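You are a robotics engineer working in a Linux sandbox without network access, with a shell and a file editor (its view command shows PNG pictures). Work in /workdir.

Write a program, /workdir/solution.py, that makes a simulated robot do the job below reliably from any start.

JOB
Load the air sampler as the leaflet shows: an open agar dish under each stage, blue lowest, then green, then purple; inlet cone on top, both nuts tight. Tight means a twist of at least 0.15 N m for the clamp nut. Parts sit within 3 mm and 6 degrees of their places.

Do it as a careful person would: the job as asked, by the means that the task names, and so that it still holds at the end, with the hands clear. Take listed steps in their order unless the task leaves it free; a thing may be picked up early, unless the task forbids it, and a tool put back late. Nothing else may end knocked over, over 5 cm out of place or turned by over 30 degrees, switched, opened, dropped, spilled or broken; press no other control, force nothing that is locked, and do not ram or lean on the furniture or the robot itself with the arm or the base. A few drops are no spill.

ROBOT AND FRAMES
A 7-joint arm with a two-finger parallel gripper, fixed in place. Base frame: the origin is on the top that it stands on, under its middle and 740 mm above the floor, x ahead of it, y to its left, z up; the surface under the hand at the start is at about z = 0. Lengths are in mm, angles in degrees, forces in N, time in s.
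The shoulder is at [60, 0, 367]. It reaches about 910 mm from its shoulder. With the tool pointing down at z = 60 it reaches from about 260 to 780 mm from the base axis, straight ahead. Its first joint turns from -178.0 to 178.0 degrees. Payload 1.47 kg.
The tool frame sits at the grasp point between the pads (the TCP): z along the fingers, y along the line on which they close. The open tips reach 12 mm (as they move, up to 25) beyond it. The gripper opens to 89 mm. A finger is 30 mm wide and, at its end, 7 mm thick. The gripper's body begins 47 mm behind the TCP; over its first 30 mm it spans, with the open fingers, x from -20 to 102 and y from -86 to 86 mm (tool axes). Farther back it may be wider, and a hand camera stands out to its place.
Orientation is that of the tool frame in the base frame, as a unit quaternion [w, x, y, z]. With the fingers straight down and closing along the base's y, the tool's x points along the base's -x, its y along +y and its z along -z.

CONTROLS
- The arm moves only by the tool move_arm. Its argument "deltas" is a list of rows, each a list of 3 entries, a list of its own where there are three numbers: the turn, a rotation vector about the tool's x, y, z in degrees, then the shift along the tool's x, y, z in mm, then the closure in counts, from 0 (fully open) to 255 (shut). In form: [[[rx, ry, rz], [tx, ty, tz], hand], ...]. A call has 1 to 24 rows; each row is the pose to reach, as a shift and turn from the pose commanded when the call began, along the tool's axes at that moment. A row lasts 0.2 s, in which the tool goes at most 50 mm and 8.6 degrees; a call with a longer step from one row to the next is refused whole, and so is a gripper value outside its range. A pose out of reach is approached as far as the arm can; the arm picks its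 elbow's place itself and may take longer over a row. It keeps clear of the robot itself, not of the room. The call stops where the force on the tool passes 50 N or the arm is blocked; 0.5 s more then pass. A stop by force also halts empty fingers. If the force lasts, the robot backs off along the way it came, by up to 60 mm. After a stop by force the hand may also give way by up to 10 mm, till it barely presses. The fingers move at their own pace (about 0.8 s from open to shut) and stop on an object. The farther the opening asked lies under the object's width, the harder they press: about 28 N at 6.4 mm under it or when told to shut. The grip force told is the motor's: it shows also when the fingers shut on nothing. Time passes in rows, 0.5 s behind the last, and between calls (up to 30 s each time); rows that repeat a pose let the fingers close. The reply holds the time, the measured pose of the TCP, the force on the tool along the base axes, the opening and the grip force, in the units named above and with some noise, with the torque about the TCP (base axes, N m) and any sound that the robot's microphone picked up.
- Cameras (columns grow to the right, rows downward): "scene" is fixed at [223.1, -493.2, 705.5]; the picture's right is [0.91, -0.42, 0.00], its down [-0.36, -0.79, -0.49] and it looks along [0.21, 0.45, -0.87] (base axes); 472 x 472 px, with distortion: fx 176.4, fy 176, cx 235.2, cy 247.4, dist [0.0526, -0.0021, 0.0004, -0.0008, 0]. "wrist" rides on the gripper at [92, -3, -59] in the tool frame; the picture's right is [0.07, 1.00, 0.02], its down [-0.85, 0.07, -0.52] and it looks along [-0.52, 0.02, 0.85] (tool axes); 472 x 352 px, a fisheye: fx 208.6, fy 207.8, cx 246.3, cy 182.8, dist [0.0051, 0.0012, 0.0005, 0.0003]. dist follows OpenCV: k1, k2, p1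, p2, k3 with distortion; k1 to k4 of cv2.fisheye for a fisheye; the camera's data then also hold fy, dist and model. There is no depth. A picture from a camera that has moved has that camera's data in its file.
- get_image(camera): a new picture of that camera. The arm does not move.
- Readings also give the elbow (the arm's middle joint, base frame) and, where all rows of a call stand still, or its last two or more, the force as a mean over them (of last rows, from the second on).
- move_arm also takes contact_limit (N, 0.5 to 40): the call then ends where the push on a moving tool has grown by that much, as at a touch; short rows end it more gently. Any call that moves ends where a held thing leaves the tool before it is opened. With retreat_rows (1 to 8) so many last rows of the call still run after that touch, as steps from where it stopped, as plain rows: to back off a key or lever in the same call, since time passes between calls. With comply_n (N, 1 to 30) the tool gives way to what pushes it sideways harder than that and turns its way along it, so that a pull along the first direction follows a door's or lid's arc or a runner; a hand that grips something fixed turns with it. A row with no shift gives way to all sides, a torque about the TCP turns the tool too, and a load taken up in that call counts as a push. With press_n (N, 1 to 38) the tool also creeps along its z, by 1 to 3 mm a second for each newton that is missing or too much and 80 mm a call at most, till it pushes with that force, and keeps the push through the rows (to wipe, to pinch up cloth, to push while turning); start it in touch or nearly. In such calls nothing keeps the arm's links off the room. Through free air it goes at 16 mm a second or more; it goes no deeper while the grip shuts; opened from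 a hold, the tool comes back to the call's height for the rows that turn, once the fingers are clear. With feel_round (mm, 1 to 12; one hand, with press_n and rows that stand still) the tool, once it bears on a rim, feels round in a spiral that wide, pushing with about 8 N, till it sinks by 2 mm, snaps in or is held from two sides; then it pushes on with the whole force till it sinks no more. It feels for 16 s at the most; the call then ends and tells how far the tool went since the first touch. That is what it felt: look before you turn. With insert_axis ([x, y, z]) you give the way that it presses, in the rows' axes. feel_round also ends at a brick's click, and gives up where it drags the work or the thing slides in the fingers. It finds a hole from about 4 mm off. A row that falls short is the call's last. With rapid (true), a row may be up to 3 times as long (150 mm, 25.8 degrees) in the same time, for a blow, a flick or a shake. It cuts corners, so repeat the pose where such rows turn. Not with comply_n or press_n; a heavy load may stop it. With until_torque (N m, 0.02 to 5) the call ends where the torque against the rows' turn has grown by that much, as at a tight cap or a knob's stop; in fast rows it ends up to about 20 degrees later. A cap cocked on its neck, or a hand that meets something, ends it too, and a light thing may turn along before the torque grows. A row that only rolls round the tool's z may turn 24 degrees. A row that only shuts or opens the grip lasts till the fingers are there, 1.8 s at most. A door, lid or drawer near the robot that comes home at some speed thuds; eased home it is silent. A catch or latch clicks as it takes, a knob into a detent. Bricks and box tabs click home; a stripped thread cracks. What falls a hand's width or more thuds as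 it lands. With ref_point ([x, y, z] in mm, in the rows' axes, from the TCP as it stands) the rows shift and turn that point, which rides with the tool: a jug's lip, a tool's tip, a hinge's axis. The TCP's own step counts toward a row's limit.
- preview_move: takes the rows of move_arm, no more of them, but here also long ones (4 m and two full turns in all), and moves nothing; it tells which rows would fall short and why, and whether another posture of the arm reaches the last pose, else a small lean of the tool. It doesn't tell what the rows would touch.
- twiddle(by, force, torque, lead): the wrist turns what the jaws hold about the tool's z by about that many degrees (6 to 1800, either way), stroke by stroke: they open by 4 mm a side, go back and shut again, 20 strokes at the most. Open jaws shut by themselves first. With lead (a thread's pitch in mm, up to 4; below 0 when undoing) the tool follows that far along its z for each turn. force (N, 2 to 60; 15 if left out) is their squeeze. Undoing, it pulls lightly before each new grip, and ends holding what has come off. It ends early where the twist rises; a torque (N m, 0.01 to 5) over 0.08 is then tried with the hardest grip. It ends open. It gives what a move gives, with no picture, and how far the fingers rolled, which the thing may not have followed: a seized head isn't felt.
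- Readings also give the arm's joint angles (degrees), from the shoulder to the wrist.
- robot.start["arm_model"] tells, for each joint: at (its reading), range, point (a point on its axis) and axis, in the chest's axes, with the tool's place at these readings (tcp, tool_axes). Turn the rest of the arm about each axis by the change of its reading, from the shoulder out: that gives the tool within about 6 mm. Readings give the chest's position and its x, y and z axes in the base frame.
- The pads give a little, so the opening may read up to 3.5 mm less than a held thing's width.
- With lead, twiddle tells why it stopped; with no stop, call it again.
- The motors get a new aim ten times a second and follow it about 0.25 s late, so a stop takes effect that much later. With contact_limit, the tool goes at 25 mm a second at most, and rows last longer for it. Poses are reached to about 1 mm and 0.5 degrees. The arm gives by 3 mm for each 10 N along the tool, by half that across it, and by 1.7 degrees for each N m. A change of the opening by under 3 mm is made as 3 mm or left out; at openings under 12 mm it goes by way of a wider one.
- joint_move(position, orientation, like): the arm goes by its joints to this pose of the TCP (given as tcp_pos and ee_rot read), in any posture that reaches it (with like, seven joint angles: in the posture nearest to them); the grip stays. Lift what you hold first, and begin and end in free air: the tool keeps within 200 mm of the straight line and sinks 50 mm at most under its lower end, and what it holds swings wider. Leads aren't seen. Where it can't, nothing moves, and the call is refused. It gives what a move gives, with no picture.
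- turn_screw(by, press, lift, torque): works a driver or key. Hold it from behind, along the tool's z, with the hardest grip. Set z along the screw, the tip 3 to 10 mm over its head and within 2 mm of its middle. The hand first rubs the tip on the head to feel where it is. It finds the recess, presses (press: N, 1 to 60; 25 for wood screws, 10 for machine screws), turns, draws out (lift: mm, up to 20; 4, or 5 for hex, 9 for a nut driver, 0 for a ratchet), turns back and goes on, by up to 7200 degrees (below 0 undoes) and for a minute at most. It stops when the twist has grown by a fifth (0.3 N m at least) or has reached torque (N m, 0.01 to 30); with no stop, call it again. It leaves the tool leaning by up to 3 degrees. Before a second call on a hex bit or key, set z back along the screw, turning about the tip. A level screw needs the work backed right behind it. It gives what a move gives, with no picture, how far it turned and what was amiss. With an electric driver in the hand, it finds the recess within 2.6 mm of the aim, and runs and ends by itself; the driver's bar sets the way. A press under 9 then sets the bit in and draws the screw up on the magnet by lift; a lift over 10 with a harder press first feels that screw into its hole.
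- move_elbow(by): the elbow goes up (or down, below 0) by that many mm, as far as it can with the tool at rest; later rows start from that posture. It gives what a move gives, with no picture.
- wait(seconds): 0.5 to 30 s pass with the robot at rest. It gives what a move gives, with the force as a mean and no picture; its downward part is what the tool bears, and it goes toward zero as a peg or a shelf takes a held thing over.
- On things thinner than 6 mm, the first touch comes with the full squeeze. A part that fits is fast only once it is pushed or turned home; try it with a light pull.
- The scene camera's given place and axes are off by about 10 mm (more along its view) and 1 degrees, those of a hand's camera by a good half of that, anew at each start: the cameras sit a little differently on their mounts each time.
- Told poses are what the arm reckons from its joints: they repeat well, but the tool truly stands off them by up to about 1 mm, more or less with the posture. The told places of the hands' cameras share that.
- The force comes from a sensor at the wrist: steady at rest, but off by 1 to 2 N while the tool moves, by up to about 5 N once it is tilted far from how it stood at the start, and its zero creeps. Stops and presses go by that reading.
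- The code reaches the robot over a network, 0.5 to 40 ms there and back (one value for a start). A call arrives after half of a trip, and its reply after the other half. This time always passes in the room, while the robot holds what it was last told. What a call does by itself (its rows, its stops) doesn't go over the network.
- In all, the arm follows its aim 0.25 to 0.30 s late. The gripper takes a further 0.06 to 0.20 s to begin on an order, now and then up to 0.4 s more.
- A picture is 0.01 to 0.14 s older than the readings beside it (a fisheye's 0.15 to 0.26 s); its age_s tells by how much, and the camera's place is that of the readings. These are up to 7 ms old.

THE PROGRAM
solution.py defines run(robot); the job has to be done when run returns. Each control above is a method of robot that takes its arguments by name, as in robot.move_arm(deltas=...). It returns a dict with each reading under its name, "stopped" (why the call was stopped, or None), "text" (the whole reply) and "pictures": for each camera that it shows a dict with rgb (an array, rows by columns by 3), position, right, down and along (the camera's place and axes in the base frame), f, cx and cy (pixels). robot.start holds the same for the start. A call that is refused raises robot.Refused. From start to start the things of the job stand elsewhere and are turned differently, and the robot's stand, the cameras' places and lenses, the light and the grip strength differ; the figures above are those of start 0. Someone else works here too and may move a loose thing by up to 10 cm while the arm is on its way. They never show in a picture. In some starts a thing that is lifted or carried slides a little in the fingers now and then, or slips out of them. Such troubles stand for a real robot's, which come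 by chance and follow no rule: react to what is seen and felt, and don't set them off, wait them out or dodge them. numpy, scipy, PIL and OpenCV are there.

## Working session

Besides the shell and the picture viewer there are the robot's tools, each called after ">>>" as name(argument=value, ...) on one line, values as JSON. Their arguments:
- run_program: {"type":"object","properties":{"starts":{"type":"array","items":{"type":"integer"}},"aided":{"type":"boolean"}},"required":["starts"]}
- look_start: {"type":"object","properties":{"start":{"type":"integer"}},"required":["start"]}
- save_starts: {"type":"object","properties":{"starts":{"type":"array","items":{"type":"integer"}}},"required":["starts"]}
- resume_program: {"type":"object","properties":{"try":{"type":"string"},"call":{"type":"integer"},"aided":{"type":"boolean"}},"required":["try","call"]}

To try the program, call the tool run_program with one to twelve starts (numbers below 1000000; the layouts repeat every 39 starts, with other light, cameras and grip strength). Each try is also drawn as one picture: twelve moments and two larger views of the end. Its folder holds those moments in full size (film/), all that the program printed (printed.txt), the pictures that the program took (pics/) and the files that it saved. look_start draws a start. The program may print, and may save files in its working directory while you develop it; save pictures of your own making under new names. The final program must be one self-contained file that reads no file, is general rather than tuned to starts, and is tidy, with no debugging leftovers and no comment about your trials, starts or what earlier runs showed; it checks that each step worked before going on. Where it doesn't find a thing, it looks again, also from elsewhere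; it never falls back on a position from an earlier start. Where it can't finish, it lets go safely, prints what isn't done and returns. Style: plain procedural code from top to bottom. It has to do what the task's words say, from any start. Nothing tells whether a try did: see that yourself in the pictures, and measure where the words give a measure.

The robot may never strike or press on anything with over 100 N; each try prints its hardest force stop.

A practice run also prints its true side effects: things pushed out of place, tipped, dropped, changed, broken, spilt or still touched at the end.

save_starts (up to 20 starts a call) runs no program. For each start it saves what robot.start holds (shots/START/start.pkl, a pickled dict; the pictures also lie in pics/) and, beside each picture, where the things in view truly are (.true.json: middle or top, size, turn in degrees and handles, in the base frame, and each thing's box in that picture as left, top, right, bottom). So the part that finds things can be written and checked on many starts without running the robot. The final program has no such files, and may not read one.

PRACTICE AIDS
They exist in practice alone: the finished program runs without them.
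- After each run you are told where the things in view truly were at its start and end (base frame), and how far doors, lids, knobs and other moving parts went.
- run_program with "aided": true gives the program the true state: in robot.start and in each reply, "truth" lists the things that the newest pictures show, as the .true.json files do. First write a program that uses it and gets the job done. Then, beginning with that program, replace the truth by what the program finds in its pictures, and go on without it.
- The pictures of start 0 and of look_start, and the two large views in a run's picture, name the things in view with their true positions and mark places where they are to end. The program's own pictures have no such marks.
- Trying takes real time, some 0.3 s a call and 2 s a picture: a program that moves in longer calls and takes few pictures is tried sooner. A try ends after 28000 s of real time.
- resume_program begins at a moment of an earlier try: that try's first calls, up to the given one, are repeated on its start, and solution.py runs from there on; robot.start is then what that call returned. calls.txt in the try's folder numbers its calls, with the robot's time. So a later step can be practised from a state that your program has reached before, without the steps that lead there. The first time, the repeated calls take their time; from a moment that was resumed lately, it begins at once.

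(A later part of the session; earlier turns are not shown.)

```bash
cd /workdir && ls && wc -l src/*.py && cat dev/build.sh && cat src/00_head.py src/10_geometry.py
```

```text
dev
pics
runs
shots
solution.py
src
src_ctx4
start0
   66 src/00_head.py
  307 src/10_geometry.py
   95 src/20_motion.py
   50 src/30_camera.py
  267 src/40_vision.py
  144 src/50_knowing.py
  288 src/60_handling.py
   79 src/70_job.py
 1296 total
#!/bin/bash
# usage: build.sh [extra files appended]
cd /workdir; cat src/[0-9]*.py "$@" > solution.py
"""Load the air sampler: a dish under each of three stages, the inlet cone on top, both nuts tight.

Lengths are in mm and angles in degrees. A pose is a 4 x 4 matrix in the base frame. A part's own frame
sits under its middle, with x along its ears (for the pump, along the line of its rods).
"""
import re

import cv2
import numpy as np
from scipy.sparse.csgraph import shortest_path
from scipy.spatial.transform import Rotation

SHOULDER = np.array([60.0, 0.0, 367.0])
MAST = (-100, 175)
UPPER_ARM = np.array([52.5, 0.0, 293.0])
FOREARM = np.array([-77.5, 0.0, 342.5])
HAND = np.array([-76.0, 0.0, 246.8])
JOINT_LOW = np.array([-171, -112, -70, 1, -75, -60, -171])
JOINT_HIGH = np.array([171, 114, 70, 176, 75, 174, 171])

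# The gripper by its opening: the closure in counts, and how far the finger tips stand beyond the TCP.
OPENINGS = [0, 25.8, 36.7, 49, 58.8, 68, 88.7]
COUNTS = [255, 180, 150, 115, 85, 60, 0]
TIPS = [24.1, 24.9, 24.4, 23, 21.2, 19.2, 12]
WIDE_OPEN = OPENINGS[-1]

# Bodies as upright blocks with round corners: x, y, bottom, top, half length, half width, corner radius.
BLOCKS = {
    "dish": [(0, 0, 0, 13, 0, 0, 25)],
    "stage": [(0, 0, 0, 24, 0, 0, 30), (0, 0, 7, 17, 50, 0, 9.8)],
    "cone": [(0, 0, 0, 10, 0, 0, 30), (0, 0, 0, 17, 0, 0, 21), (0, 0, 0, 10, 50, 0, 9.8), (0, 0, 0, 50, 0, 0, 12.5)],
    "nut": [(0, 0, 5, 16.7, 0, 0, 13.5), (0, 0, 0, 5, 0, 0, 7.8)],
    "pump": [(0, 0, 0, 46, 75, 60, 0), (0, 0, 0, 62, 0, 0, 30), (50, 0, 0, 156, 0, 0, 3), (-50, 0, 0, 156, 0, 0, 3)],
    "leaflet": [(100, 0, 0, 11 * k, 100 - 6.2 * k + 6, 212, 0) for k in range(1, 26)] + [(400, 0, 0, 1500, 200, 2000, 0)],
    "robot": [(0, 42, 67, 100, 140, 174, 0), (0, 0, -20, 67, 0, 0, 116), (60, 0, 100, 430, 0, 0, 66),
              (*MAST, 100, 1200, 0, 0, 45)],
}
STAND = {"kind": "robot", "pose": np.eye(4)}

# How a part is held: its width, the height of the finger tips above its foot, the height of the wall above them.
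GRIPS = {"dish": (50, 5.5, 7.5), "stage": (60, 5, 19), "cone": (25, 28, 22), "nut": (27, 8, 9)}
SHAPES = {"blue": "stage", "green": "stage", "purple": "stage"}
EARED = ("stage", "cone")

# The tilts at which a part may lie after a fall, and from how far beyond one of them it settles back.
RESTS = {"dish": ([0], 15), "stage": ([0, 180], 70), "cone": ([0], 15), "nut": ([0, 45, 90, 180], 15)}

# The patch that marks a thing: its height, radii that lie on it, radii that lie beside it. Without a hue it is dark.
MARKS = {"stage": (18, (28,), (14, 42)), "dish": (6, (8, 18), (31,)), "nut": (12, (8,), (21,)), "cone": (50, (5,), (14,))}
HUES = {"dish": -30, "purple": 57, "blue": 125, "green": 183}

# The middle and half extent of the area that is searched, and what stands there: how many, and the least score of a find.
TABLE = (340, 50), (580, 780)
STOCK = {"pump": (1, 0.25), "leaflet": (1, 0.3), "blue": (1, 0.45), "green": (1, 0.45), "purple": (1, 0.45),
         "cone": (1, 0.55), "dish": (3, 0.8), "nut": (2, 0.55)}

# The parts in the order of loading: the place along the pump's x, the height at which each meets the rods
# or its seat's rim, and the height at which it comes to rest. From there a nut is screwed down onto the cone.
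STACK = [("dish", 0, 62, 58), ("blue", 0, 149, 62), ("dish", 0, 86, 82), ("green", 0, 149, 86), ("dish", 0, 110, 106),
         ("purple", 0, 149, 110), ("cone", 0, 156, 134), ("nut", 50, 156, 150), ("nut", -50, 156, 150)]
THREAD = 6
TIGHT = 0.22
OVER_RODS = 176

rig = {}
things = []


# ---------------------------------------------------------------- geometry

def turn(axis, degrees):
    """Rotation matrices about x, y or z, one for each angle given."""
    a = np.radians(np.asarray(degrees, float))
    i, j, k = {"x": (1, 2, 0), "y": (2, 0, 1), "z": (0, 1, 2)}[axis]
    m = np.zeros(a.shape + (3, 3))
    m[..., i, i] = m[..., j, j] = np.cos(a)
    m[..., j, i], m[..., i, j], m[..., k, k] = np.sin(a), -np.sin(a), 1
    return m


def wrap(degrees):
    return (degrees + 180) % 360 - 180


def length(vectors):
    return np.linalg.norm(vectors, axis=-1)


def heading(vector):
    return np.degrees(np.arctan2(vector[1], vector[0]))


def frame(position=(0, 0, 0), rotation=np.eye(3)):
    pose = np.eye(4)
    pose[:3, :3], pose[:3, 3] = rotation, position
    return pose


def upright(x, y, z, yaw=0):
    return frame((x, y, z), turn("z", yaw))


def on_table(pose):
    return upright(*pose[:2, 3], rig["table"], heading(pose[:3, 0]))


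def nudge(change):
    """The pose given by a shift and a rotation vector."""
    return frame(change[:3], cv2.Rodrigues(np.radians(change[3:6]))[0])


def change_of(pose):
    """The shift and the rotation vector that give a pose."""
    return np.r_[pose[:3, 3], Rotation.from_matrix(pose[:3, :3]).as_rotvec(degrees=True)]


def moved(pose, shift):
    return frame(shift) @ pose


def placed(pose, points):
    return points @ pose[:3, :3].T + pose[:3, 3]


def apart(pose, other):
    return length((pose - other)[:2, 3])


def lean(pose):
    return np.degrees(np.arccos(np.clip(pose[2, 2], -1, 1)))


def tool_down(yaw, pitch=0):
    """Fingers down with the camera looking along yaw; pitch swings the fingers that way."""
    return turn("z", yaw) @ turn("y", 180 - pitch)


def over_table(bearing, radius, height, roll=0, pitch=0):
    """A tool pose in polar terms round the first joint, with the camera on the outer side at roll 0."""
    x, y, _ = SHOULDER + turn("z", bearing)[:, 0] * radius
    return frame((x, y, height), tool_down(bearing + 180 - roll, pitch))


def shape(thing):
    return SHAPES.get(thing["kind"], thing["kind"])


# ---------------------------------------------------------------- the arm's postures and clearances

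def arm_at(joints):
    """Elbow, wrist, TCP and tool axes for joint angles (one set or many)."""
    axes = [np.eye(3)]
    for i, axis in enumerate("zyzyzyz"):
        axes.append(axes[-1] @ turn(axis, joints[..., i] + 180 * (i == 6)))
    elbow = SHOULDER + axes[3] @ UPPER_ARM
    wrist = elbow + axes[4] @ FOREARM
    return elbow, wrist, wrist + axes[6] @ HAND, axes[7]


def joint_solutions(tool, q7):
    """The four sets of joint angles that reach a tool pose for each angle of the last joint; NaN where there are none."""
    hand = tool[:3, :3] @ turn("z", 180 - q7)
    span = np.einsum("nij,ni->nj", hand, tool[:3, 3] - hand @ HAND - SHOULDER)
    a, b = length(UPPER_ARM), length(FOREARM)
    found = []
    with np.errstate(invalid="ignore"):
        q4 = np.degrees(np.arccos((length(span) ** 2 - a * a - b * b) / (2 * a * b)) + np.arccos(UPPER_ARM @ FOREARM / (a * b)))
        flat = turn("y", -q4) @ UPPER_ARM + FOREARM
        side = np.arcsin(-span[:, 1] / flat[:, 0])
        for q5 in (side, np.pi - side):
            q6 = np.degrees(np.arctan2(flat[:, 0] * np.cos(q5), flat[:, 2]) - np.arctan2(span[:, 0], span[:, 2]))
            m = hand @ turn("y", -q6) @ turn("z", -np.degrees(q5)) @ turn("y", -q4)
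            for s in (1, -1):
                shoulder = np.arctan2(s * m[:, 1, 2], s * m[:, 0, 2]), s * np.arccos(m[:, 2, 2]), np.arctan2(s * m[:, 2, 1], -s * m[:, 2, 0])
                found.append(wrap(np.column_stack([*np.degrees(shoulder), q4, np.degrees(q5), q6, q7])))
    return np.array(found)


def postures(tool):
    """Joint angles that reach a tool pose, the most natural first; sampled more finely where the shoulder swings fast."""
    q7 = np.arange(-170.0, 171.0, 2)
    coarse = joint_solutions(tool, q7)
    fast = (np.abs(wrap(np.diff(coarse[..., 2]))) > 15).any(0)
    fine = joint_solutions(tool, np.add.outer(q7[:-1][fast], np.arange(0.1, 2, 0.1)).ravel())
    q = np.hstack([coarse, fine]).reshape(-1, 7)
    q = q[((q > JOINT_LOW) & (q < JOINT_HIGH)).all(1)]
    return q[np.argsort(awkwardness(q))]


def awkwardness(joints):
    """How far a posture is from one with the elbow up and off the mast, the wrist straight and all joints well within range."""
    near_limit = np.maximum(0, 20 - np.minimum(joints - JOINT_LOW, JOINT_HIGH - joints)).sum(-1)
    near_mast = np.maximum(0, 130 - length(arm_at(joints)[0][..., :2] - MAST))
    return np.abs(joints) @ (0, 0, 1, 0, 0.6, 0, 0.1) + near_limit + 2 * near_mast


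def finger_tip(opening):
    return np.interp(opening, OPENINGS, TIPS)


def hand_balls(opening):
    """The hand with its camera as balls in the tool frame: x, y, z, radius."""
    tip, y = finger_tip(opening), opening / 2
    ky, kz = (np.interp(opening, [0, 26, 59, 89], knuckle) for knuckle in ([42, 54, 68, 76], [-50, -53, -62, -74]))
    side = [(x, y + 3.5, tip - z, 4.5) for x in (-11.5, 0, 11.5) for z in (4, 11)]
    side += [(x, y + 6.5, tip - z, 8) for x in (-9, 0, 9) for z in (21, 33)]
    side += [(-5, y + 7, tip - 45, 13), (5, y + 7, tip - 45, 13), (0, (y + 9 + ky) / 2, (tip - 45 + kz) / 2, 13), (0, ky, kz, 12)]
    side += [(0, 34, -66, 24), (0, 11, -66, 24), (0, 24, -100, 33), (0, 12, -140, 41)]
    middle = [(0, 0, z, 42) for z in (-180, -215, -250)]
    middle += [(-45, 0, -97, 22), (-45, 0, -118, 22), (92, 0, -88, 27), (60, 0, -112, 11)]
    return np.vstack([side, np.array(side) * [1, -1, 1, 1], middle])


def blocks(bodies):
    """The blocks of some things, as arrays of poses and sizes."""
    rows = [(body["pose"] @ upright(x, y, (low + high) / 2), (a, b, (high - low) / 2, r))
            for body in bodies for x, y, low, high, a, b, r in BLOCKS[shape(body)]]
    return np.array([pose for pose, _ in rows]), np.array([size for _, size in rows])


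def obstacles(*left_out):
    """The blocks of the robot's stand and of all known things but those left out and the one in the hand."""
    others = [t for t in things if not any(t is other for other in (*left_out, rig["held"]))]
    return blocks([STAND] + others)


def gaps(points, radii, solid):
    """For each ball, its distance from the nearest block."""
    poses, sizes = solid
    local = np.abs(np.einsum("...i,nij->...nj", points, poses[:, :3, :3]) - np.einsum("ni,nij->nj", poses[:, :3, 3], poses[:, :3, :3]))
    beyond = local - sizes[:, :3]
    sideways = length(np.maximum(beyond[..., :2], 0)) + np.minimum(beyond[..., :2].max(-1), 0) - sizes[:, 3]
    outside = np.hypot(np.maximum(sideways, 0), np.maximum(beyond[..., 2], 0))
    return (outside + np.minimum(np.maximum(sideways, beyond[..., 2]), 0)).min(-1) - radii


def sweep_gap(tools, balls, solid):
    """The least clearance of balls that ride with the tool along straight lines between poses of one orientation."""
    ends = np.array([tool[:3, 3] for tool in tools])
    path = np.vstack([ends[:1]] + [np.linspace(a, b, 2 + int(length(b - a) / 12))[1:] for a, b in zip(ends, ends[1:])])
    return gaps(path[:, None] + balls[:, :3] @ tools[0][:3, :3].T, balls[:, 3], solid).min()


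def part_balls(thing, in_hand):
    """A held part as points on its rims, in the tool frame."""
    c, s = turn("z", np.arange(0, 360, 30))[:, :2, 0].T
    rims = [np.column_stack([r * c + a * np.sign(c), r * s, 0 * c + z])
            for _, _, low, high, a, _, r in BLOCKS[shape(thing)] for z in (low, high)]
    points = placed(in_hand, np.vstack(rims))
    return np.column_stack([points, np.zeros(len(points))])


def arm_gaps(joints, balls, solid):
    """For each posture, the least clearance of hand, load and forearm from the things and the table."""
    elbow, wrist, tcp, axes = arm_at(joints)
    forearm = np.linspace((elbow + wrist) / 2, wrist, 3, axis=1)
    points = np.concatenate([tcp[:, None] + balls[:, :3] @ axes.transpose(0, 2, 1), forearm], axis=1)
    radii = np.r_[balls[:, 3], 50, 45, 45]
    return np.minimum(gaps(points, radii, solid), points[..., 2] - radii - rig["table"]).min(1)


def waypoints(start, goal):
    """Postures worth passing through between two others: lifted, drawn in, or part of the way round."""
    ends = []
    for joints in (start, goal):
        _, _, tcp, axes = arm_at(joints)
        bearing = heading(tcp - SHOULDER)
        ends.append([bearing, length((tcp - SHOULDER)[:2]), tcp[2], np.clip(wrap(bearing - heading(axes[:, 0])), -160, 160)])
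    tools = [moved(frame(*arm_at(joints)[2:]), (0, 0, up)) for joints in (start, goal) for up in (60, 140)]
    for bearing, radius, _, roll in np.linspace(*ends, 5):
        tools += [over_table(bearing, r, z, roll) for r in (np.clip(radius, 290, 600), 290) for z in (140, 260, 360)]
    return [found[0] for found in map(postures, tools) if len(found)]


def plan_route(start, goal, balls, barred):
    """The shortest clear chain of postures from start to goal that uses no barred hop, or None."""
    solid = obstacles()
    nodes = np.array([start, goal] + waypoints(start, goal))
    room = arm_gaps(nodes, balls, solid)
    keep = (room > 35) | (np.arange(len(nodes)) < 2)
    nodes, room = nodes[keep], room[keep]
    tcp = arm_at(nodes)[2]
    swing = np.abs(nodes[:, None] - nodes).max(-1)
    cost = 80 + length(tcp[:, None] - tcp) + swing
    for a, b in barred:
        cost[np.ix_(np.abs(nodes - a).max(1) < 8, np.abs(nodes - b).max(1) < 8)] = np.inf
    while True:
        total, before = shortest_path(cost, indices=0, return_predecessors=True)
        if np.isinf(total[1]):
            return None
        route = [1]
        while route[0]:
            route.insert(0, before[route[0]])
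        for i, j in zip(route, route[1:]):
            way = np.linspace(nodes[i], nodes[j], 3 + int(swing[i, j] / 2.5))
            gone, left = length(arm_at(way)[2] - tcp[[i, j], None])
            needed = np.minimum(room[i] + 0.1 * gone, room[j] + 0.1 * left) - 3
            if (arm_gaps(way, balls, solid) < np.clip(needed, np.minimum(room[i] + gone - 3, 0), 28)).any():
                cost[i, j] = np.inf
                break
        else:
            return nodes[route]


def lowest(pose, balls):
    """The height of the lowest point of some balls, with a margin for the corners that they stand for."""
    return (placed(pose, balls[:, :3])[:, 2] - 1.2 * balls[:, 3]).min()


def grasp_pose(thing, yaw, pitch):
    """The tool pose that takes a part by its round wall, as near the middle of the finger tips as the table allows."""
    width, low, wall = GRIPS[shape(thing)]
    bite = placed(thing["pose"], np.array([0, 0, low + (0.4 * wall - 2) * bool(pitch or lean(thing["pose"]) > 30)]))
    aside = max(0, 15 - (bite[2] - rig["table"] - 3) / np.sin(np.radians(abs(pitch)))) * np.sign(pitch) if pitch else 0
    return frame(bite, tool_down(yaw, pitch)) @ frame((-aside, 0, -finger_tip(width)))


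def stance(thing, in_hand):
    """The most upright pose over the origin in which the hand can leave a part so that it settles."""
    rests, margin = RESTS[shape(thing)]
    hand, part, poses = hand_balls(GRIPS[shape(thing)][0]), part_balls(thing, in_hand), []
    for pitch in range(-62, 63):
        tool = frame(rotation=tool_down(0, pitch))
        pose = moved(tool @ in_hand, -np.r_[(tool @ in_hand)[:2, 3], lowest(tool, part)])
        if lowest(tool, hand) > lowest(tool, part) - 1:
            poses.append((all(not -3 < lean(pose) - rest < margin for rest in rests), lean(pose), pitch, pose))
    return min(poses)[-1]


def best_descent(hover, tool, balls, solid):
    """The posture at a hover pose from which the arm goes down most easily, and how hard that is; None if it cannot."""
    low, high = postures(tool), postures(hover)[:12]
    low, high = low[arm_gaps(low, balls[:0], solid) > 0], high[arm_gaps(high, balls, solid) > 0]
    if not len(low) or not len(high):
        return None
    strain = (np.abs(high[:, None] - low).max(-1) + awkwardness(low)).min(1) + awkwardness(high)
    strain += 20 * np.maximum(0, 8 - arm_gaps(high, balls, solid))
    return {"joints": high[strain.argmin()], "cost": strain.min() / 2, "hover": hover, "tool": tool}


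def approach(thing, tool, around):
    """How to take a part at a tool pose: the poses, the opening to come with and a way out; None if there is no room."""
    width = GRIPS[shape(thing)][0]
    hover = tool @ frame((0, 0, -75))
    openings = [opening for opening in (width + 16, width + 9) if sweep_gap([tool], hand_balls(opening), blocks([thing])) > 1.5]
    if not openings or lowest(tool, hand_balls(width)) < rig["table"] + 1:
        return None
    room, opening = max((min(sweep_gap([hover, tool], hand_balls(o), around), 16), o) for o in openings)
    way = best_descent(hover, tool, hand_balls(opening), around) if room >= 1.5 else None
    load = np.vstack([hand_balls(width), part_balls(thing, np.linalg.inv(tool) @ thing["pose"])])
    back = -90 * tool[:3, 2] * (1, 1, 0) / max(length(tool[:2, 2]), 0.1)
    for out in [moved(tool, (0, 0, 75))], [hover], [moved(tool, s) for s in ((0, 0, 12), back + (0, 0, 12), back + (0, 0, 75))]:
        if way and sweep_gap([tool] + out, load, around) > min(room, 4, sweep_gap([tool], load, around)) - 2.5 and len(postures(out[-1])):
            return {**way, "cost": way["cost"] + 300 / (room + 1), "opening": opening, "exit": out}
    return None


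def grasps(thing):
    """The ways to take a part, the best first: those that lead straight to its seat, else those that stand it up best."""
    around, toppled, found = obstacles(thing), lean(thing["pose"]) > 5, []
    for pitch in (0, 20, -20, 35, -35, -50, -60):
        for twist in range(-180, 180, 10):
            askew = abs(wrap(2 * twist)) / 2 * (shape(thing) == "stage")
            if askew > 50 or pitch and any(way["cost"] < 150 for way in found):
                continue
            tool = grasp_pose(thing, heading(thing["pose"][:3, 0]) + twist, pitch)
            way = abs(tool[:3, 1] @ thing["pose"][:3, 2]) < 0.1 and approach(thing, tool, around)
            if way:
                way["direct"] = not (pitch or toppled or askew > 20)
                way["cost"] += 2 * askew + (150 + abs(pitch)) * bool(pitch) + 150 * (askew > 20)
                way["cost"] += toppled and 12 * lean(stance(thing, np.linalg.inv(tool) @ thing["pose"]))
                found.append(way)
    return sorted(found, key=lambda way: way["cost"])
```

```bash
cd /workdir && cat src/20_motion.py src/30_camera.py
```

```text
# ---------------------------------------------------------------- moving

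def call(control, **arguments):
    """Use one of the robot's controls and keep its readings; a held part goes along, unless the grip has lost it."""
    rig["reading"] = getattr(rig["robot"], control)(**arguments)
    thing = rig["held"]
    if thing:
        thing["pose"] = tool_now() @ rig["in hand"]
        if rig["reading"]["grasp_force"] < 5:
            rig["held"] = None
            thing.update(pose=on_table(thing["pose"]), astray=True)
    return rig["reading"]


def tool_now():
    w, x, y, z = rig["reading"]["ee_rot"]
    return frame(rig["reading"]["tcp_pos"], Rotation.from_quat([x, y, z, w]).as_matrix())


def joints_now():
    return np.array(rig["reading"]["joint angles"], float)


def row(spin=(0, 0, 0), shift=(0, 0, 0)):
    return [[float(v) for v in spin], [float(v) for v in shift], int(round(np.interp(rig["opening"], OPENINGS, COUNTS)))]


def way_to(tool):
    """The turn and the shift, in the tool's axes, that lead to a pose."""
    change = change_of(np.linalg.inv(tool_now()) @ tool)
    return change[3:], change[:3]


def glide(tool, step=25, **guards):
    """Go straight to a pose in rows of the given length; tell whether nothing stopped the arm."""
    while True:
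        spin, shift = way_to(tool)
        count = int(max(length(shift) / step, length(spin) / 6)) + 1
        rows = [row(spin * k / count, shift * k / count) for k in range(1, count + 1)]
        if call("move_arm", deltas=rows[:24], **guards)["stopped"]:
            return False
        if count <= 24:
            return True


def set_jaws(opening):
    """Drive the jaws to an opening with the arm at rest, and give the opening reached."""
    rig["opening"] = opening
    return call("move_arm", deltas=[row()] * 3)["opening"]


def in_reach(tools):
    """Whether the arm can pass straight through these poses from where it is."""
    return "fall short" not in rig["robot"].preview_move(deltas=[row(*way_to(tool)) for tool in tools])["text"]


def hop(joints):
    """Go to a posture along the joints' straight line, by the joints or else by the tool's path; tell whether it went."""
    parts = 1 + int(np.abs(joints - joints_now())[:6].max() / 70)
    line = np.linspace(joints_now(), joints, parts + 1)
    for before, like in zip(line, line[1:]):
        tools = [frame(*arm_at(between)[2:]) for between in np.linspace(before, like, 2 + int(np.abs(like - before).max() / 20))[1:]]
        try:
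            went = not call("joint_move", position=tools[-1][:3, 3].tolist(), like=like.tolist(),
                            orientation=np.roll(Rotation.from_matrix(tools[-1][:3, :3]).as_quat(), 1).tolist())["stopped"]
        except rig["robot"].Refused:
            went = in_reach(tools) and all(glide(tool, contact_limit=15) for tool in tools)
        if not went:
            return False
    return True


def travel(goal):
    """Go to a posture by a route that clears everything known, from higher up if need be; tell whether the arm got there."""
    barred = []
    for _ in range(5):
        balls = hand_balls(rig["reading"]["opening"])
        if rig["held"]:
            balls = np.vstack([balls, part_balls(rig["held"], rig["in hand"])])
        route = plan_route(joints_now(), goal, balls, barred)
        if route is None:
            here, above = tool_now(), moved(tool_now(), (0, 0, 70))
            clear = sweep_gap([here, above], balls, obstacles()) > min(sweep_gap([here], balls, obstacles()), 12) - 2
            if clear and above[2, 3] < 350 and glide(above, contact_limit=10):
                continue
            return False
        for a, b in zip(route, route[1:]):
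            if not hop(b):
                barred.append((a, b))
                break
        else:
            return True
    return False


# ---------------------------------------------------------------- the wrist camera

def look():
    """Let the arm come to rest and take a picture."""
    call("wait", seconds=0.5)
    return make_view(rig["robot"].get_image(camera="wrist")["pictures"]["wrist"], tool_now(), rig["reading"]["opening"])


def make_view(picture, tool, opening):
    """A picture balanced to a grey table, with its camera's data."""
    axes = Rotation.from_matrix(np.column_stack([picture["right"], picture["down"], picture["along"]])).as_matrix()
    view = {"told": frame(picture["position"], axes), "tool": tool, "opening": opening, "lens": list(picture["dist"][:4]),
            "focus": np.array([picture["f"], picture["fy"]]), "middle": np.array([picture["cx"], picture["cy"]])}
    rgb = np.asarray(picture["rgb"], np.float32)
    lit = (cv2.blur(rgb.max(2), (5, 5)) > 14).astype(np.uint8)
    inside = cv2.fillConvexPoly(0 * lit, cv2.convexHull(cv2.findNonZero(lit)), 1)
    view["inside"] = cv2.erode(inside, np.ones((7, 7)), borderValue=0).astype(np.float32)
    view["rgb"] = cv2.GaussianBlur(rgb / np.median(rgb[beside_hand(view) > 0], axis=0), (0, 0), 0.7)
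    view["edges"] = edge_field(view["rgb"])
    return view


def beside_hand(view):
    """A mask of the pixels that the hand does not cover."""
    mask = view["inside"].copy()
    for ball in hand_balls(view["opening"]):
        centre = placed(view["tool"], ball[:3])
        if ball[2] > -100 and abs(ball[0]) < 30:
            size = 4 + 1.15 * view["focus"][0] * ball[3] / length(centre - view["told"][:3, 3])
            cv2.circle(mask, pixels(view, centre).astype(int).tolist(), int(size), 0, -1)
    return mask


def camera(view):
    """Where the camera truly was: its told pose, set right by the calibration of its mount."""
    return view["told"] @ rig["mount"]


def pixels(view, points):
    local = placed(np.linalg.inv(camera(view)), points)
    off_axis = np.hypot(local[..., 0], local[..., 1]) + 1e-9
    angle = np.arctan2(off_axis, local[..., 2])
    radius = angle * np.polyval(view["lens"][::-1] + [1], angle * angle)
    return local[..., :2] * (radius / off_axis)[..., None] * view["focus"] + view["middle"]


def sample(image, where, how=cv2.INTER_LINEAR):
    return cv2.remap(image, where.astype(np.float32), None, how)
```

```bash
cd /workdir && cat src/40_vision.py src/50_knowing.py
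```

```text
# ---------------------------------------------------------------- outlines, and finding and fitting them

def ring(radius, z, x=0, first=0, last=360):
    """Points along a level arc, each with its tangent."""
    count = max(10, int(radius * (last - first) / 170))
    axes = turn("z", first + (last - first) * (np.arange(count) + 0.5) / count)
    return np.hstack([axes[:, :, 0] * radius + (x, 0, z), axes[:, :, 1]])


def bar(a, b, count):
    """Points along a straight edge, each with its tangent."""
    along = np.subtract(b, a)
    return np.array([[*(a + along * (k + 0.5) / count), *(along / length(along))] for k in range(count)])


def outline(name, eye=None):
    """The edges of a shape in its own frame as they show from the eye; without one, those that show from all round."""
    edges, posts = [], []
    side = 0 if eye is None else heading(eye)
    near, far = (0, side - 88, side + 88), (0, side + 92, side + 268)
    if name in EARED:
        low, high = (7, 17) if name == "stage" else (0, 10)
        for s in (1, -1):
            edges += [ring(3.3, high if eye is None or eye[2] > low else low, 50 * s)] + [ring(9.75, z, 50 * s, -10 - 90 * s, 190 - 90 * s) for z in (low, high)]
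            edges += [bar((31 * s, y, z), (45 * s, y, z), 5) for y in (8.8, -8.8) for z in (low, high)]
    if name == "stage":
        rim, sieve = (24, 24) if eye is None else (24, 20.4) if eye[2] > 12 else (0, 17)
        edges += [ring(30, 24), ring(30, 0), ring(26.1, rim, *near), ring(26.1, sieve, *far)]
        posts = [(0, 30, 1, 23)]
    elif name == "cone":
        edges += [ring(12.5, 50), ring(9.1, 50), ring(30, 10), ring(30, 0)]
        posts = [(0, 12.5, 26, 49)]
    elif name == "nut":
        edges, posts = [ring(13.5, 16.7), ring(2.8, 16.7), ring(13.4, 5), ring(7.7, 0), ring(2.8, 0)], [(0, 13.5, 5, 17), (0, 7.8, -1, 5)]
    elif name == "dish":
        edges = [ring(22.8, 10)] if eye is None else [ring(24.1, 6.1, *far), ring(22.6, 13, *near), ring(24.8, 0.9, *near)]
    elif name == "pump":
        edges, posts = [ring(30, 62), ring(26.2, 62)], [(50, 3, 66, 155), (-50, 3, 66, 155)]
        for s in (1, -1):
            edges += [bar((-70, 59.2 * s, 45.7), (70, 59.2 * s, 45.7), 24), bar((74.3 * s, -55, 45.7), (74.3 * s, 55, 45.7), 20)]
    elif name == "leaflet":
        return np.vstack([bar((0, -210, 3), (0, 210, 3), 16)] + [bar((0, y, 3), (100, y, 179), 8) for y in (210, -210)])
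    elif name == "fingers":
        return np.vstack([edge for y in (44.6, -44) for edge in (
            bar((15.2, y, 10), (-14.1, y, 10), 10), bar((-14.1, y, 8), (-14.1, y, -16), 8), bar((15.2, 1.02 * y, 10), (15.2, 1.14 * y, 10), 4))])
    if eye is None:
        return np.vstack([edge for edge in edges if edge[0, 2] >= 10])
    for x, radius, low, high in posts:
        away = np.subtract(eye, (x, 0, 0))[:2]
        if length(away) > 1.2 * radius:
            sides = heading(away) + np.degrees(np.arccos(radius / length(away))) * np.array([1, -1])
            edges += [bar(p + (x, 0, low), p + (x, 0, high), (high - low) // 3) for p in turn("z", sides)[:, :, 0] * radius]
    return np.vstack(edges)


def in_sight(view, points, solid, heights=(1, 2, 4, *range(7, 170, 6))):
    """Whether the lines from points up to the camera pass all blocks."""
    sight = camera(view)[:3, 3] - points
    shares = np.minimum(np.array(heights) / np.maximum(sight[..., 2:], 30), 0.9)
    return gaps(points[..., None, :] + sight[..., None, :] * shares[..., None], 0, solid).min(-1) > -0.1


def past_hand(view, points):
    """Whether the lines from the camera to points pass the hand."""
    balls, eye = hand_balls(view["opening"]), camera(view)[:3, 3]
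    centres, sight = placed(view["tool"], balls[:, :3]) - eye, points - eye
    shares = np.clip(sight @ centres.T / length(sight)[:, None] ** 2, 0.2, 1)
    return (length(centres - sight[:, None] * shares[..., None]) > balls[:, 3]).all(1)


def edge_field(rgb):
    """For each pixel the direction of its edge, as a doubled angle, of a length between 0 (none) and 1 (clear)."""
    shade = np.log(rgb + 0.15)
    gx, gy = cv2.Scharr(shade, -1, 1, 0, scale=1 / 32), cv2.Scharr(shade, -1, 0, 1, scale=1 / 32)
    xx, yy, xy = (cv2.transform(product, np.full((1, 3), 1 / 3)) for product in (gx * gx, gy * gy, gx * gy))
    return np.stack([xx - yy, 2 * xy]) / (xx + yy + 0.03 ** 2)


def mark_field(rgb, kind, cell):
    """For each pixel, how well it agrees with a thing's mark: its hue, or darker than what lies round it."""
    red, green, blue = cv2.split(np.log(rgb + 0.08))
    if kind in HUES:
        strength, hue = cv2.cartToPolar(red - green, blue - (red + green) / 2, angleInDegrees=True)
        return np.clip(strength / 0.25 - 0.4, 0, 1) * np.clip(3 - np.abs(wrap(hue - HUES[kind])) / 11, 0, 1)
    size = int(21 / cell) * 2 + 1
    return np.clip((cv2.morphologyEx(green, cv2.MORPH_CLOSE, np.ones((size, size))) - green - 0.1) / 0.7, 0, 1.4)


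def seen_from_above(views, weights, grid, height, feature):
    """The weighted mean over the views of a feature of their pictures, each laid onto a level plane."""
    points = np.dstack([grid, np.full(grid.shape[:2], rig["table"] + height)])
    return sum(feature(sample(view["rgb"], pixels(view, points))) * weight for view, weight in zip(views, weights))


def view_weights(views, grid, height, solid):
    """How much each view has to say on each cell of a level grid; the shares add up to nearly 1 where it is well seen."""
    points = np.dstack([grid, np.full(grid.shape[:2], rig["table"] + height)])[1::3, 1::3]
    weights = []
    for view in views:
        sight = camera(view)[:3, 3] - points
        sharpness = (400 * np.maximum(sight[..., 2], 0) / length(sight) ** 2) ** 2
        weight = sharpness * sample(beside_hand(view), pixels(view, points)) * in_sight(view, points, solid, (25, 55, 85))
        weights.append(cv2.resize(weight.astype(np.float32), grid.shape[1::-1]))
    return np.array(weights) / (sum(weights) + 0.04)


def table_grid(centre, half, cell):
    """Cells round a point, a multiple of three of them each way."""
    steps = [cell * np.arange(-3 * (h // (3 * cell)), 3 * (h // (3 * cell))) for h in np.broadcast_to(half, 2)]
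    return np.dstack(np.meshgrid(centre[0] + steps[0], centre[1] + steps[1]))


def gather(fields, offsets, factors):
    """The sum of the fields, each taken at the offsets (in cells) and times its factor there."""
    offsets = np.round(offsets).astype(int)
    edge = np.abs(offsets).max()
    rows, columns = fields[0].shape
    total = np.zeros((rows, columns), np.float32)
    for field, column in zip(fields, factors):
        field = np.pad(field, edge)
        for (x, y), factor in zip(offsets + edge, column):
            cv2.scaleAdd(field[y:y + rows, x:x + columns], float(factor), total, total)
    return total


def search(kind, views, centre, half, others, count=1):
    """The likeliest places of a kind of thing on the table round a point, clear of the others, each with its score."""
    name = SHAPES.get(kind, kind)
    cell = 4 if kind == "leaflet" else 2 if np.max(half) < 250 else 3
    grid = table_grid(centre, half, cell)
    edges = outline(name)
    solid = blocks([STAND] + [t for t in others if t["kind"] == "pump"])
    weights = view_weights(views, grid, edges[:, 2].mean(), solid)
    views, weights = [v for v, w in zip(views, weights) if w.max() > 0.1], [w for w in weights if w.max() > 0.1]
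    if not views:
        return []
    levels = [(edges[edges[:, 2] == z], seen_from_above(views, weights, grid, z, edge_field)) for z in np.unique(edges[:, 2])]
    yaws = {"stage": range(0, 180, 6), "cone": range(0, 180, 6), "pump": range(0, 180, 3), "leaflet": np.arange(-100, 100, 1.5)}
    best, best_yaw = np.full(grid.shape[:2], -1, np.float32), np.zeros(grid.shape[:2])
    for yaw in yaws.get(name, [0]):
        score = 0
        for level, field in levels:
            doubled = 2 * np.radians(heading(level[:, 3:].T) + yaw + 90)
            score += gather(field, level[:, :2] @ turn("z", -yaw)[:2, :2] / cell, np.array([np.cos(doubled), np.sin(doubled)]) / len(edges))
        best_yaw[score > best] = yaw
        best = np.maximum(best, score)
    if name in MARKS:
        height, on, beside = MARKS[name]
        field = seen_from_above(views, weights, grid, height, lambda rgb: mark_field(rgb, kind, cell))
        on, beside = (np.vstack([ring(r, 0)[:, :2] for r in radii]) / cell for radii in (on, beside))
        mark = gather([field], on, [np.ones(len(on)) / len(on)]) - gather([field], beside, [np.ones(len(beside)) / len(beside)])
        best = (best + mark / 2) * np.clip(mark / 0.15, 0, 1)
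    found, taken = [], blocks([STAND] + others)
    for _ in range(80):
        peak = np.unravel_index(best.argmax(), best.shape)
        thing = {"kind": kind, "pose": upright(*grid[peak], rig["table"], best_yaw[peak]), "score": best[peak]}
        best[length(grid - grid[peak]) < 12] = -1
        if gaps(thing["pose"][:3, 3] + (0, 0, 9), 0, taken) > 8:
            found.append(thing)
            if len(found) == count:
                break
    return found


def edge_misses(view, pose, edges, reach, red_inside):
    """Look across each edge for its likeness in the picture: the miss in pixels, its rate with the pose, and a weight."""
    steps = np.vstack([np.zeros(3), np.eye(3)])[:, None] * 0.1
    spots = pixels(view, placed(pose, edges[:, :3] + steps))
    rates = (spots[1:] - spots[0]).transpose(1, 2, 0) / 0.1
    across = np.einsum("nij,nj->ni", rates, edges[:, 3:])[:, ::-1] * (1, -1)
    across /= length(across)[:, None] + 1e-9
    offsets = np.arange(-reach - 0.75, reach + 0.8, 0.25)
    profile = sample(view["rgb"], spots[0][:, None] + across[:, None] * offsets[:, None], cv2.INTER_LANCZOS4)
    slope, offsets = profile[:, 4:] - profile[:, :-4], offsets[3:-3]
    slope = np.maximum(slope @ (1, -0.5, -0.5), 0) if red_inside else length(slope)
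    crest = (slope[:, 1:-1] >= slope[:, :-2]) & (slope[:, 1:-1] > slope[:, 2:])
    peak = (crest * slope[:, 1:-1] * np.exp(-(offsets / reach) ** 2)).argmax(1)
    each = np.arange(len(edges))
    before, top, after = (slope[each, peak + k] for k in range(3))
    misses = offsets[peak] + 0.125 * np.clip((after - before) / (2 * top - before - after + 1e-9), -1, 1)
    between = (spots[0] + across * misses[:, None])[:, None] - spots[0]
    rivals = (length(between) < 3) & (np.abs(across @ across.T) > 0.9) & (np.abs((between * across).sum(2)) < np.abs(misses)[:, None] - 0.4 * reach)
    contrast = (crest[each, peak] & ~rivals.any(1)) * top / (profile.mean((1, 2)) + 0.3)
    push = np.einsum("ni,nij->nj", across, rates)
    return misses, np.hstack([push, np.radians(np.cross(edges[:, :3], push))]), contrast ** 2 / (contrast ** 2 + 0.06 ** 2)


def visible_edges(view, thing):
    """The edges of a thing that a view shows, past itself, the other things and the hand."""
    edges = outline(shape(thing), placed(np.linalg.inv(thing["pose"]), camera(view)[:3, 3]))
    points = placed(thing["pose"], edges[:, :3])
    shown = sample(view["inside"] if thing is rig["held"] else beside_hand(view), pixels(view, points)[None])[0] > 0.9
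    shown &= in_sight(view, points, blocks([thing])) | (gaps(points, 0, blocks([thing])) < -0.8)
    near = [t for t in things if t is not thing and t["kind"] != "leaflet" and apart(t["pose"], thing["pose"]) < 220]
    return edges[shown][in_sight(view, points[shown], blocks([STAND] + near)) & past_hand(view, points[shown])]


def likeness(thing, view):
    """How well the picture's edges follow the outline of a thing and border its hue, from about 0 (not at all) to 1."""
    edges = visible_edges(view, thing)
    if len(edges) < 8:
        return 0.0
    spots = pixels(view, placed(thing["pose"], edges[:, :3]))
    across = np.radians(heading((pixels(view, placed(thing["pose"], edges[:, :3] + edges[:, 3:] / 10)) - spots).T) + 90)
    field = np.array([sample(part, spots[None])[0] for part in view["edges"]])
    agreement = (field * [np.cos(2 * across), np.sin(2 * across)]).sum(0)
    if thing["kind"] in HUES:
        sides = spots + np.multiply.outer((-2, 0, 2), np.column_stack([np.cos(across), np.sin(across)]))
        agreement *= min(8 * (mark_field(sample(view["rgb"], sides), thing["kind"], 1) > 0.1).any(0).mean(), 1)
    return agreement.sum() / (len(edges) + 4)


def twist_map(pose):
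    """Turns a small shift and turn given in one frame into the same in another, in which the first has this pose."""
    axes, lever = pose[:3, :3], np.radians(np.cross(pose[:3, 3], pose[:3, :3].T).T)
    return np.block([[axes, lever], [np.zeros((3, 3)), axes]])


def fit(bodies, views, spread=(9, 9, 0.05, 0.01, 0.01, 9), reaches=(5, 4, 3, 2, 2, 1.5, 1.5, 1.5), pivot=np.eye(4), calibrate=False):
    """Shift and turn things till their outlines lie on the pictures' edges.

    The spread tells how far they may be off along and about the axes of the pivot, a pose in their own frames.
    With calibrate, the camera's mount and the table's height are set right along with them.
    """
    sightings = [(i, j, visible_edges(view, thing)) for i, thing in enumerate(bodies) for j, view in enumerate(views)
                 if apart(view["told"], thing["pose"]) < 150 + view["told"][2, 3]]
    sightings = [sighting for sighting in sightings if len(sighting[2]) > 8]
    sigma = np.r_[np.array([5, 5, 8, 0.6, 0.6, 0.6, 10]) * (1 if calibrate else 1e-4), np.tile(spread, len(bodies)),
                  np.tile([0.3, 0.3, 0.3, 0.05, 0.05, 0.05], len(views)) * (1 if len(views) > 1 else 1e-3)]
    total = np.zeros(len(sigma))
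    for reach in reaches:
        normal, pull = np.diag(sigma ** -2.0), -total / sigma ** 2
        for i, j, edges in sightings + [(None, j, outline("fingers")) for j in range(len(views)) if calibrate]:
            pose = views[j]["tool"] if i is None else bodies[i]["pose"]
            by_camera = -twist_map(np.linalg.inv(pose) @ camera(views[j]))
            share = np.zeros((6, len(sigma)))
            share[:, :6] = by_camera
            if i is not None:
                sway = slice(7 + 6 * (len(bodies) + j), 13 + 6 * (len(bodies) + j))
                share[:3, 6], share[:, 7 + 6 * i:13 + 6 * i], share[:, sway] = pose[2, :3], twist_map(pivot), by_camera
                pose = pose @ nudge(by_camera @ total[sway])
            misses, rates, weights = edge_misses(views[j], pose, edges, reach, i is not None and bodies[i]["kind"] == "dish")
            rates, weights = rates @ share, 2 * weights / (1 + (3 * misses / reach) ** 2)
            normal += rates.T @ (rates * weights[:, None])
            pull += rates.T @ (misses * weights)
        step = np.linalg.solve(normal, pull)
        total += step
        for i, thing in enumerate(bodies):
            thing["pose"] = thing["pose"] @ pivot @ nudge(step[7 + 6 * i:]) @ np.linalg.inv(pivot)
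        if calibrate:
            rig["mount"], rig["table"] = rig["mount"] @ nudge(step), rig["table"] + step[6]
            for thing in things:
                thing["pose"] = moved(thing["pose"], (0, 0, step[6]))


def calibrate_on_fingers(views):
    """Find how the camera sits on its mount from the open fingers, which stand dark in every picture."""
    view, shade = views[0], np.mean([view["rgb"].mean(2) for view in views], axis=0)
    edge = outline("fingers")[:, :3]
    inward = np.column_stack([0 * edge[:, 0], 2 * np.sign(edge[:, 1]), -2 * (edge[:, 0] > 15)])
    shifts = np.mgrid[-15:16:1.5, -15:16:1.5, -27:28:3].reshape(3, -1).T
    outer, inner = (sample(shade, pixels(view, placed(view["tool"], edge + side) - shifts[:, None] @ camera(view)[:3, :3].T))
                    for side in (-inward, inward))
    rig["mount"] = rig["mount"] @ frame(shifts[np.log((outer + 0.1) / (inner + 0.1)).mean(1).argmax()])
    fit([], views, calibrate=True)


# ---------------------------------------------------------------- knowing where things are

def loose(*kinds):
    """The things of these kinds that stand on the table."""
    return [t for t in things if t["kind"] in kinds and "seat" not in t and t is not rig["held"]]


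def follow_pump():
    for thing in things:
        if "seat" in thing:
            thing["pose"] = loose("pump")[0]["pose"] @ thing["seat"]


def rise():
    """Go straight up, and then in over the middle of the table."""
    glide(moved(tool_now(), (0, 0, 380 - tool_now()[2, 3])), 45)
    home = over_table(heading(tool_now()[:3, 3] - SHOULDER), 340, 380)
    glide(frame(home[:3, 3], tool_now()[:3, :3]), 45)
    hop(postures(home)[0])


def tour():
    """Take pictures all along the table, from other places each time."""
    set_jaws(WIDE_OPEN)
    shift = 13 * rig["tours"] % 40
    rig["tours"] += 1
    stops = [(b, 340, 0) for b in range(-120, 81, 40)] + [(b, 400, -25) for b in range(80, -61, -35)]
    return [look() for bearing, radius, pitch in stops
            if travel(postures(over_table(bearing + shift, radius + shift, 330 - shift, 0, pitch))[0])]


def take_stock(views):
    """Search the pictures for all things that are not known yet."""
    for kind, (count, least) in STOCK.items():
        for _ in range(count - sum(t["kind"] == kind for t in things)):
            finds = search(kind, views, *TABLE, things)
            things.extend({**find, "tries": 0, "astray": rig["tours"] > 1} for find in finds if find["score"] > least)


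def survey():
    """Calibrate the camera and find the things; tell whether the pump is among them."""
    rise()
    for _ in range(3):
        views = tour()
        calibrate_on_fingers(views)
        things[:] = [t for kind in SHAPES for t in search(kind, views, *TABLE, [])]
        fit(things, views, calibrate=True)
        things.clear()
        take_stock(views)
        fit(loose("pump", "cone", "nut"), views, calibrate=True)
        fit(loose("dish", *SHAPES), views)
        rig["work area"] = cv2.convexHull(np.float32([t["pose"][:2, 3] for t in [STAND] + things]))
        if loose("pump") and measure_pump():
            return True
    return False


def pump_views(yaws):
    """Pictures of the pump from those sides that the arm can reach."""
    set_jaws(WIDE_OPEN)
    height = 215 + 25 * any("seat" in t for t in things)
    stops = [postures(loose("pump")[0]["pose"] @ frame((0, 0, height), tool_down(yaw)))[:1] for yaw in yaws]
    stops = [joints[0] for joints in stops if len(joints) and arm_gaps(joints, hand_balls(WIDE_OPEN), obstacles())[0] > 20]
    return [look() for joints in sorted(stops, key=lambda joints: joints[6]) if travel(joints)]


def measure_pump():
    """Look at the pump from all sides, which also sets the camera's mount and the table's height right."""
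    pump, views = loose("pump")[0], pump_views(range(0, 360, 90))
    if not views or not recognise(pump, views[-1]):
        return False
    for _ in range(2):
        fit([pump], views, calibrate=True)
    follow_pump()
    return True


def fit_on_table(thing, views):
    """Slide and turn a thing on the table onto its outline; give its mean likeness."""
    fit([thing], views, reaches=(7, 5, 4, 3, 2, 2, 1.5, 1.5), pivot=np.linalg.inv(thing["pose"]) @ on_table(thing["pose"]))
    return np.mean([likeness(thing, view) for view in views])


def recognise(thing, view):
    """Fit a thing where it was last known, or else find it nearby, lying the same way; tell whether it shows."""
    known = thing["pose"]
    if fit_on_table(thing, [view]) > 0.45:
        return True
    finds = [(1.25 if thing["kind"] == "cone" else 1.0, known)]
    for found in search(thing["kind"], [view], known[:2, 3], 190, [t for t in things if t is not thing and "seat" not in t], 5):
        thing["pose"] = found["pose"] @ np.linalg.inv(on_table(known)) @ known
        finds.append((found["score"] + fit_on_table(thing, [view]), thing["pose"]))
    thing["pose"] = max(finds, key=lambda find: find[0])[1]
    return thing["pose"] is not known


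def check_neighbours(thing, view):
    """Follow up the parts round a thing that a picture shows well, since anyone may have moved them."""
    for other in loose(*GRIPS, *SHAPES):
        if other is not thing and apart(other["pose"], view["told"]) < 1.1 * view["told"][2, 3]:
            if len(visible_edges(view, other)) >= 0.9 * len(outline(shape(other))):
                recognise(other, view)


def look_over(thing, height, rolls):
    """Pictures of a part from several sides, each from as near as the arm gets to a height above it."""
    place, views = (thing["pose"][:3, 3] - SHOULDER)[:2], []
    spots = sorted(np.mgrid[270:700:30, height:300:40].reshape(2, -1).T, key=lambda spot: length(spot - (length(place), height)))
    for roll in rolls:
        stops = (postures(over_table(heading(place), *spot, roll))[:1] for spot in spots)
        stop = next((joints for joints in stops if len(joints) and arm_gaps(joints, hand_balls(WIDE_OPEN), obstacles())[0] > 20), [])
        views += [look() for joints in stop if travel(joints)]
    return views


def see_how_it_lies(thing, views):
    """Try each way in which a part can rest, and then leaning on something; give the likeness of the best."""
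    middle, finds = np.array([0, 0, 10]), []
    spot = upright(*placed(thing["pose"], middle), heading(thing["pose"][:3, 0]))
    for tilt in RESTS[shape(thing)][0]:
        for yaw in range(0, 360, 20 if tilt % 180 else 360):
            pose = spot @ frame(rotation=turn("z", yaw) @ turn("x", tilt)) @ frame(-middle)
            thing["pose"] = moved(pose, (0, 0, rig["table"] - lowest(np.eye(4), part_balls(thing, pose))))
            finds.append((fit_on_table(thing, views), thing["pose"]))
    thing["pose"] = max(finds, key=lambda find: find[0])[1]
    for _ in views[1:]:
        fit([thing], views, (6, 6, 6, 9, 9, 9 if shape(thing) in EARED else 0.01), (9, 7, 5, 4, 3, 2, 2, 1.5), frame(middle))
        finds.append((np.mean([likeness(thing, view) for view in views]) - 0.12, thing["pose"]))
    best, thing["pose"] = max(finds, key=lambda find: find[0])
    return best


def find_again(thing):
    """Look for a part from higher up, and then closely at how it lies; forget it if it does not show."""
    set_jaws(WIDE_OPEN)
    thing.update(pose=on_table(thing["pose"]), astray=False)
    for roll in (0, 70, -70):
        for view in look_over(thing, 220, [roll]):
            check_neighbours(thing, view)
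            if recognise(thing, view) and see_how_it_lies(thing, look_over(thing, 80, (-110, 0, 110)) or [view]) > 0.35:
                return
    things[:] = [t for t in things if t is not thing]
```

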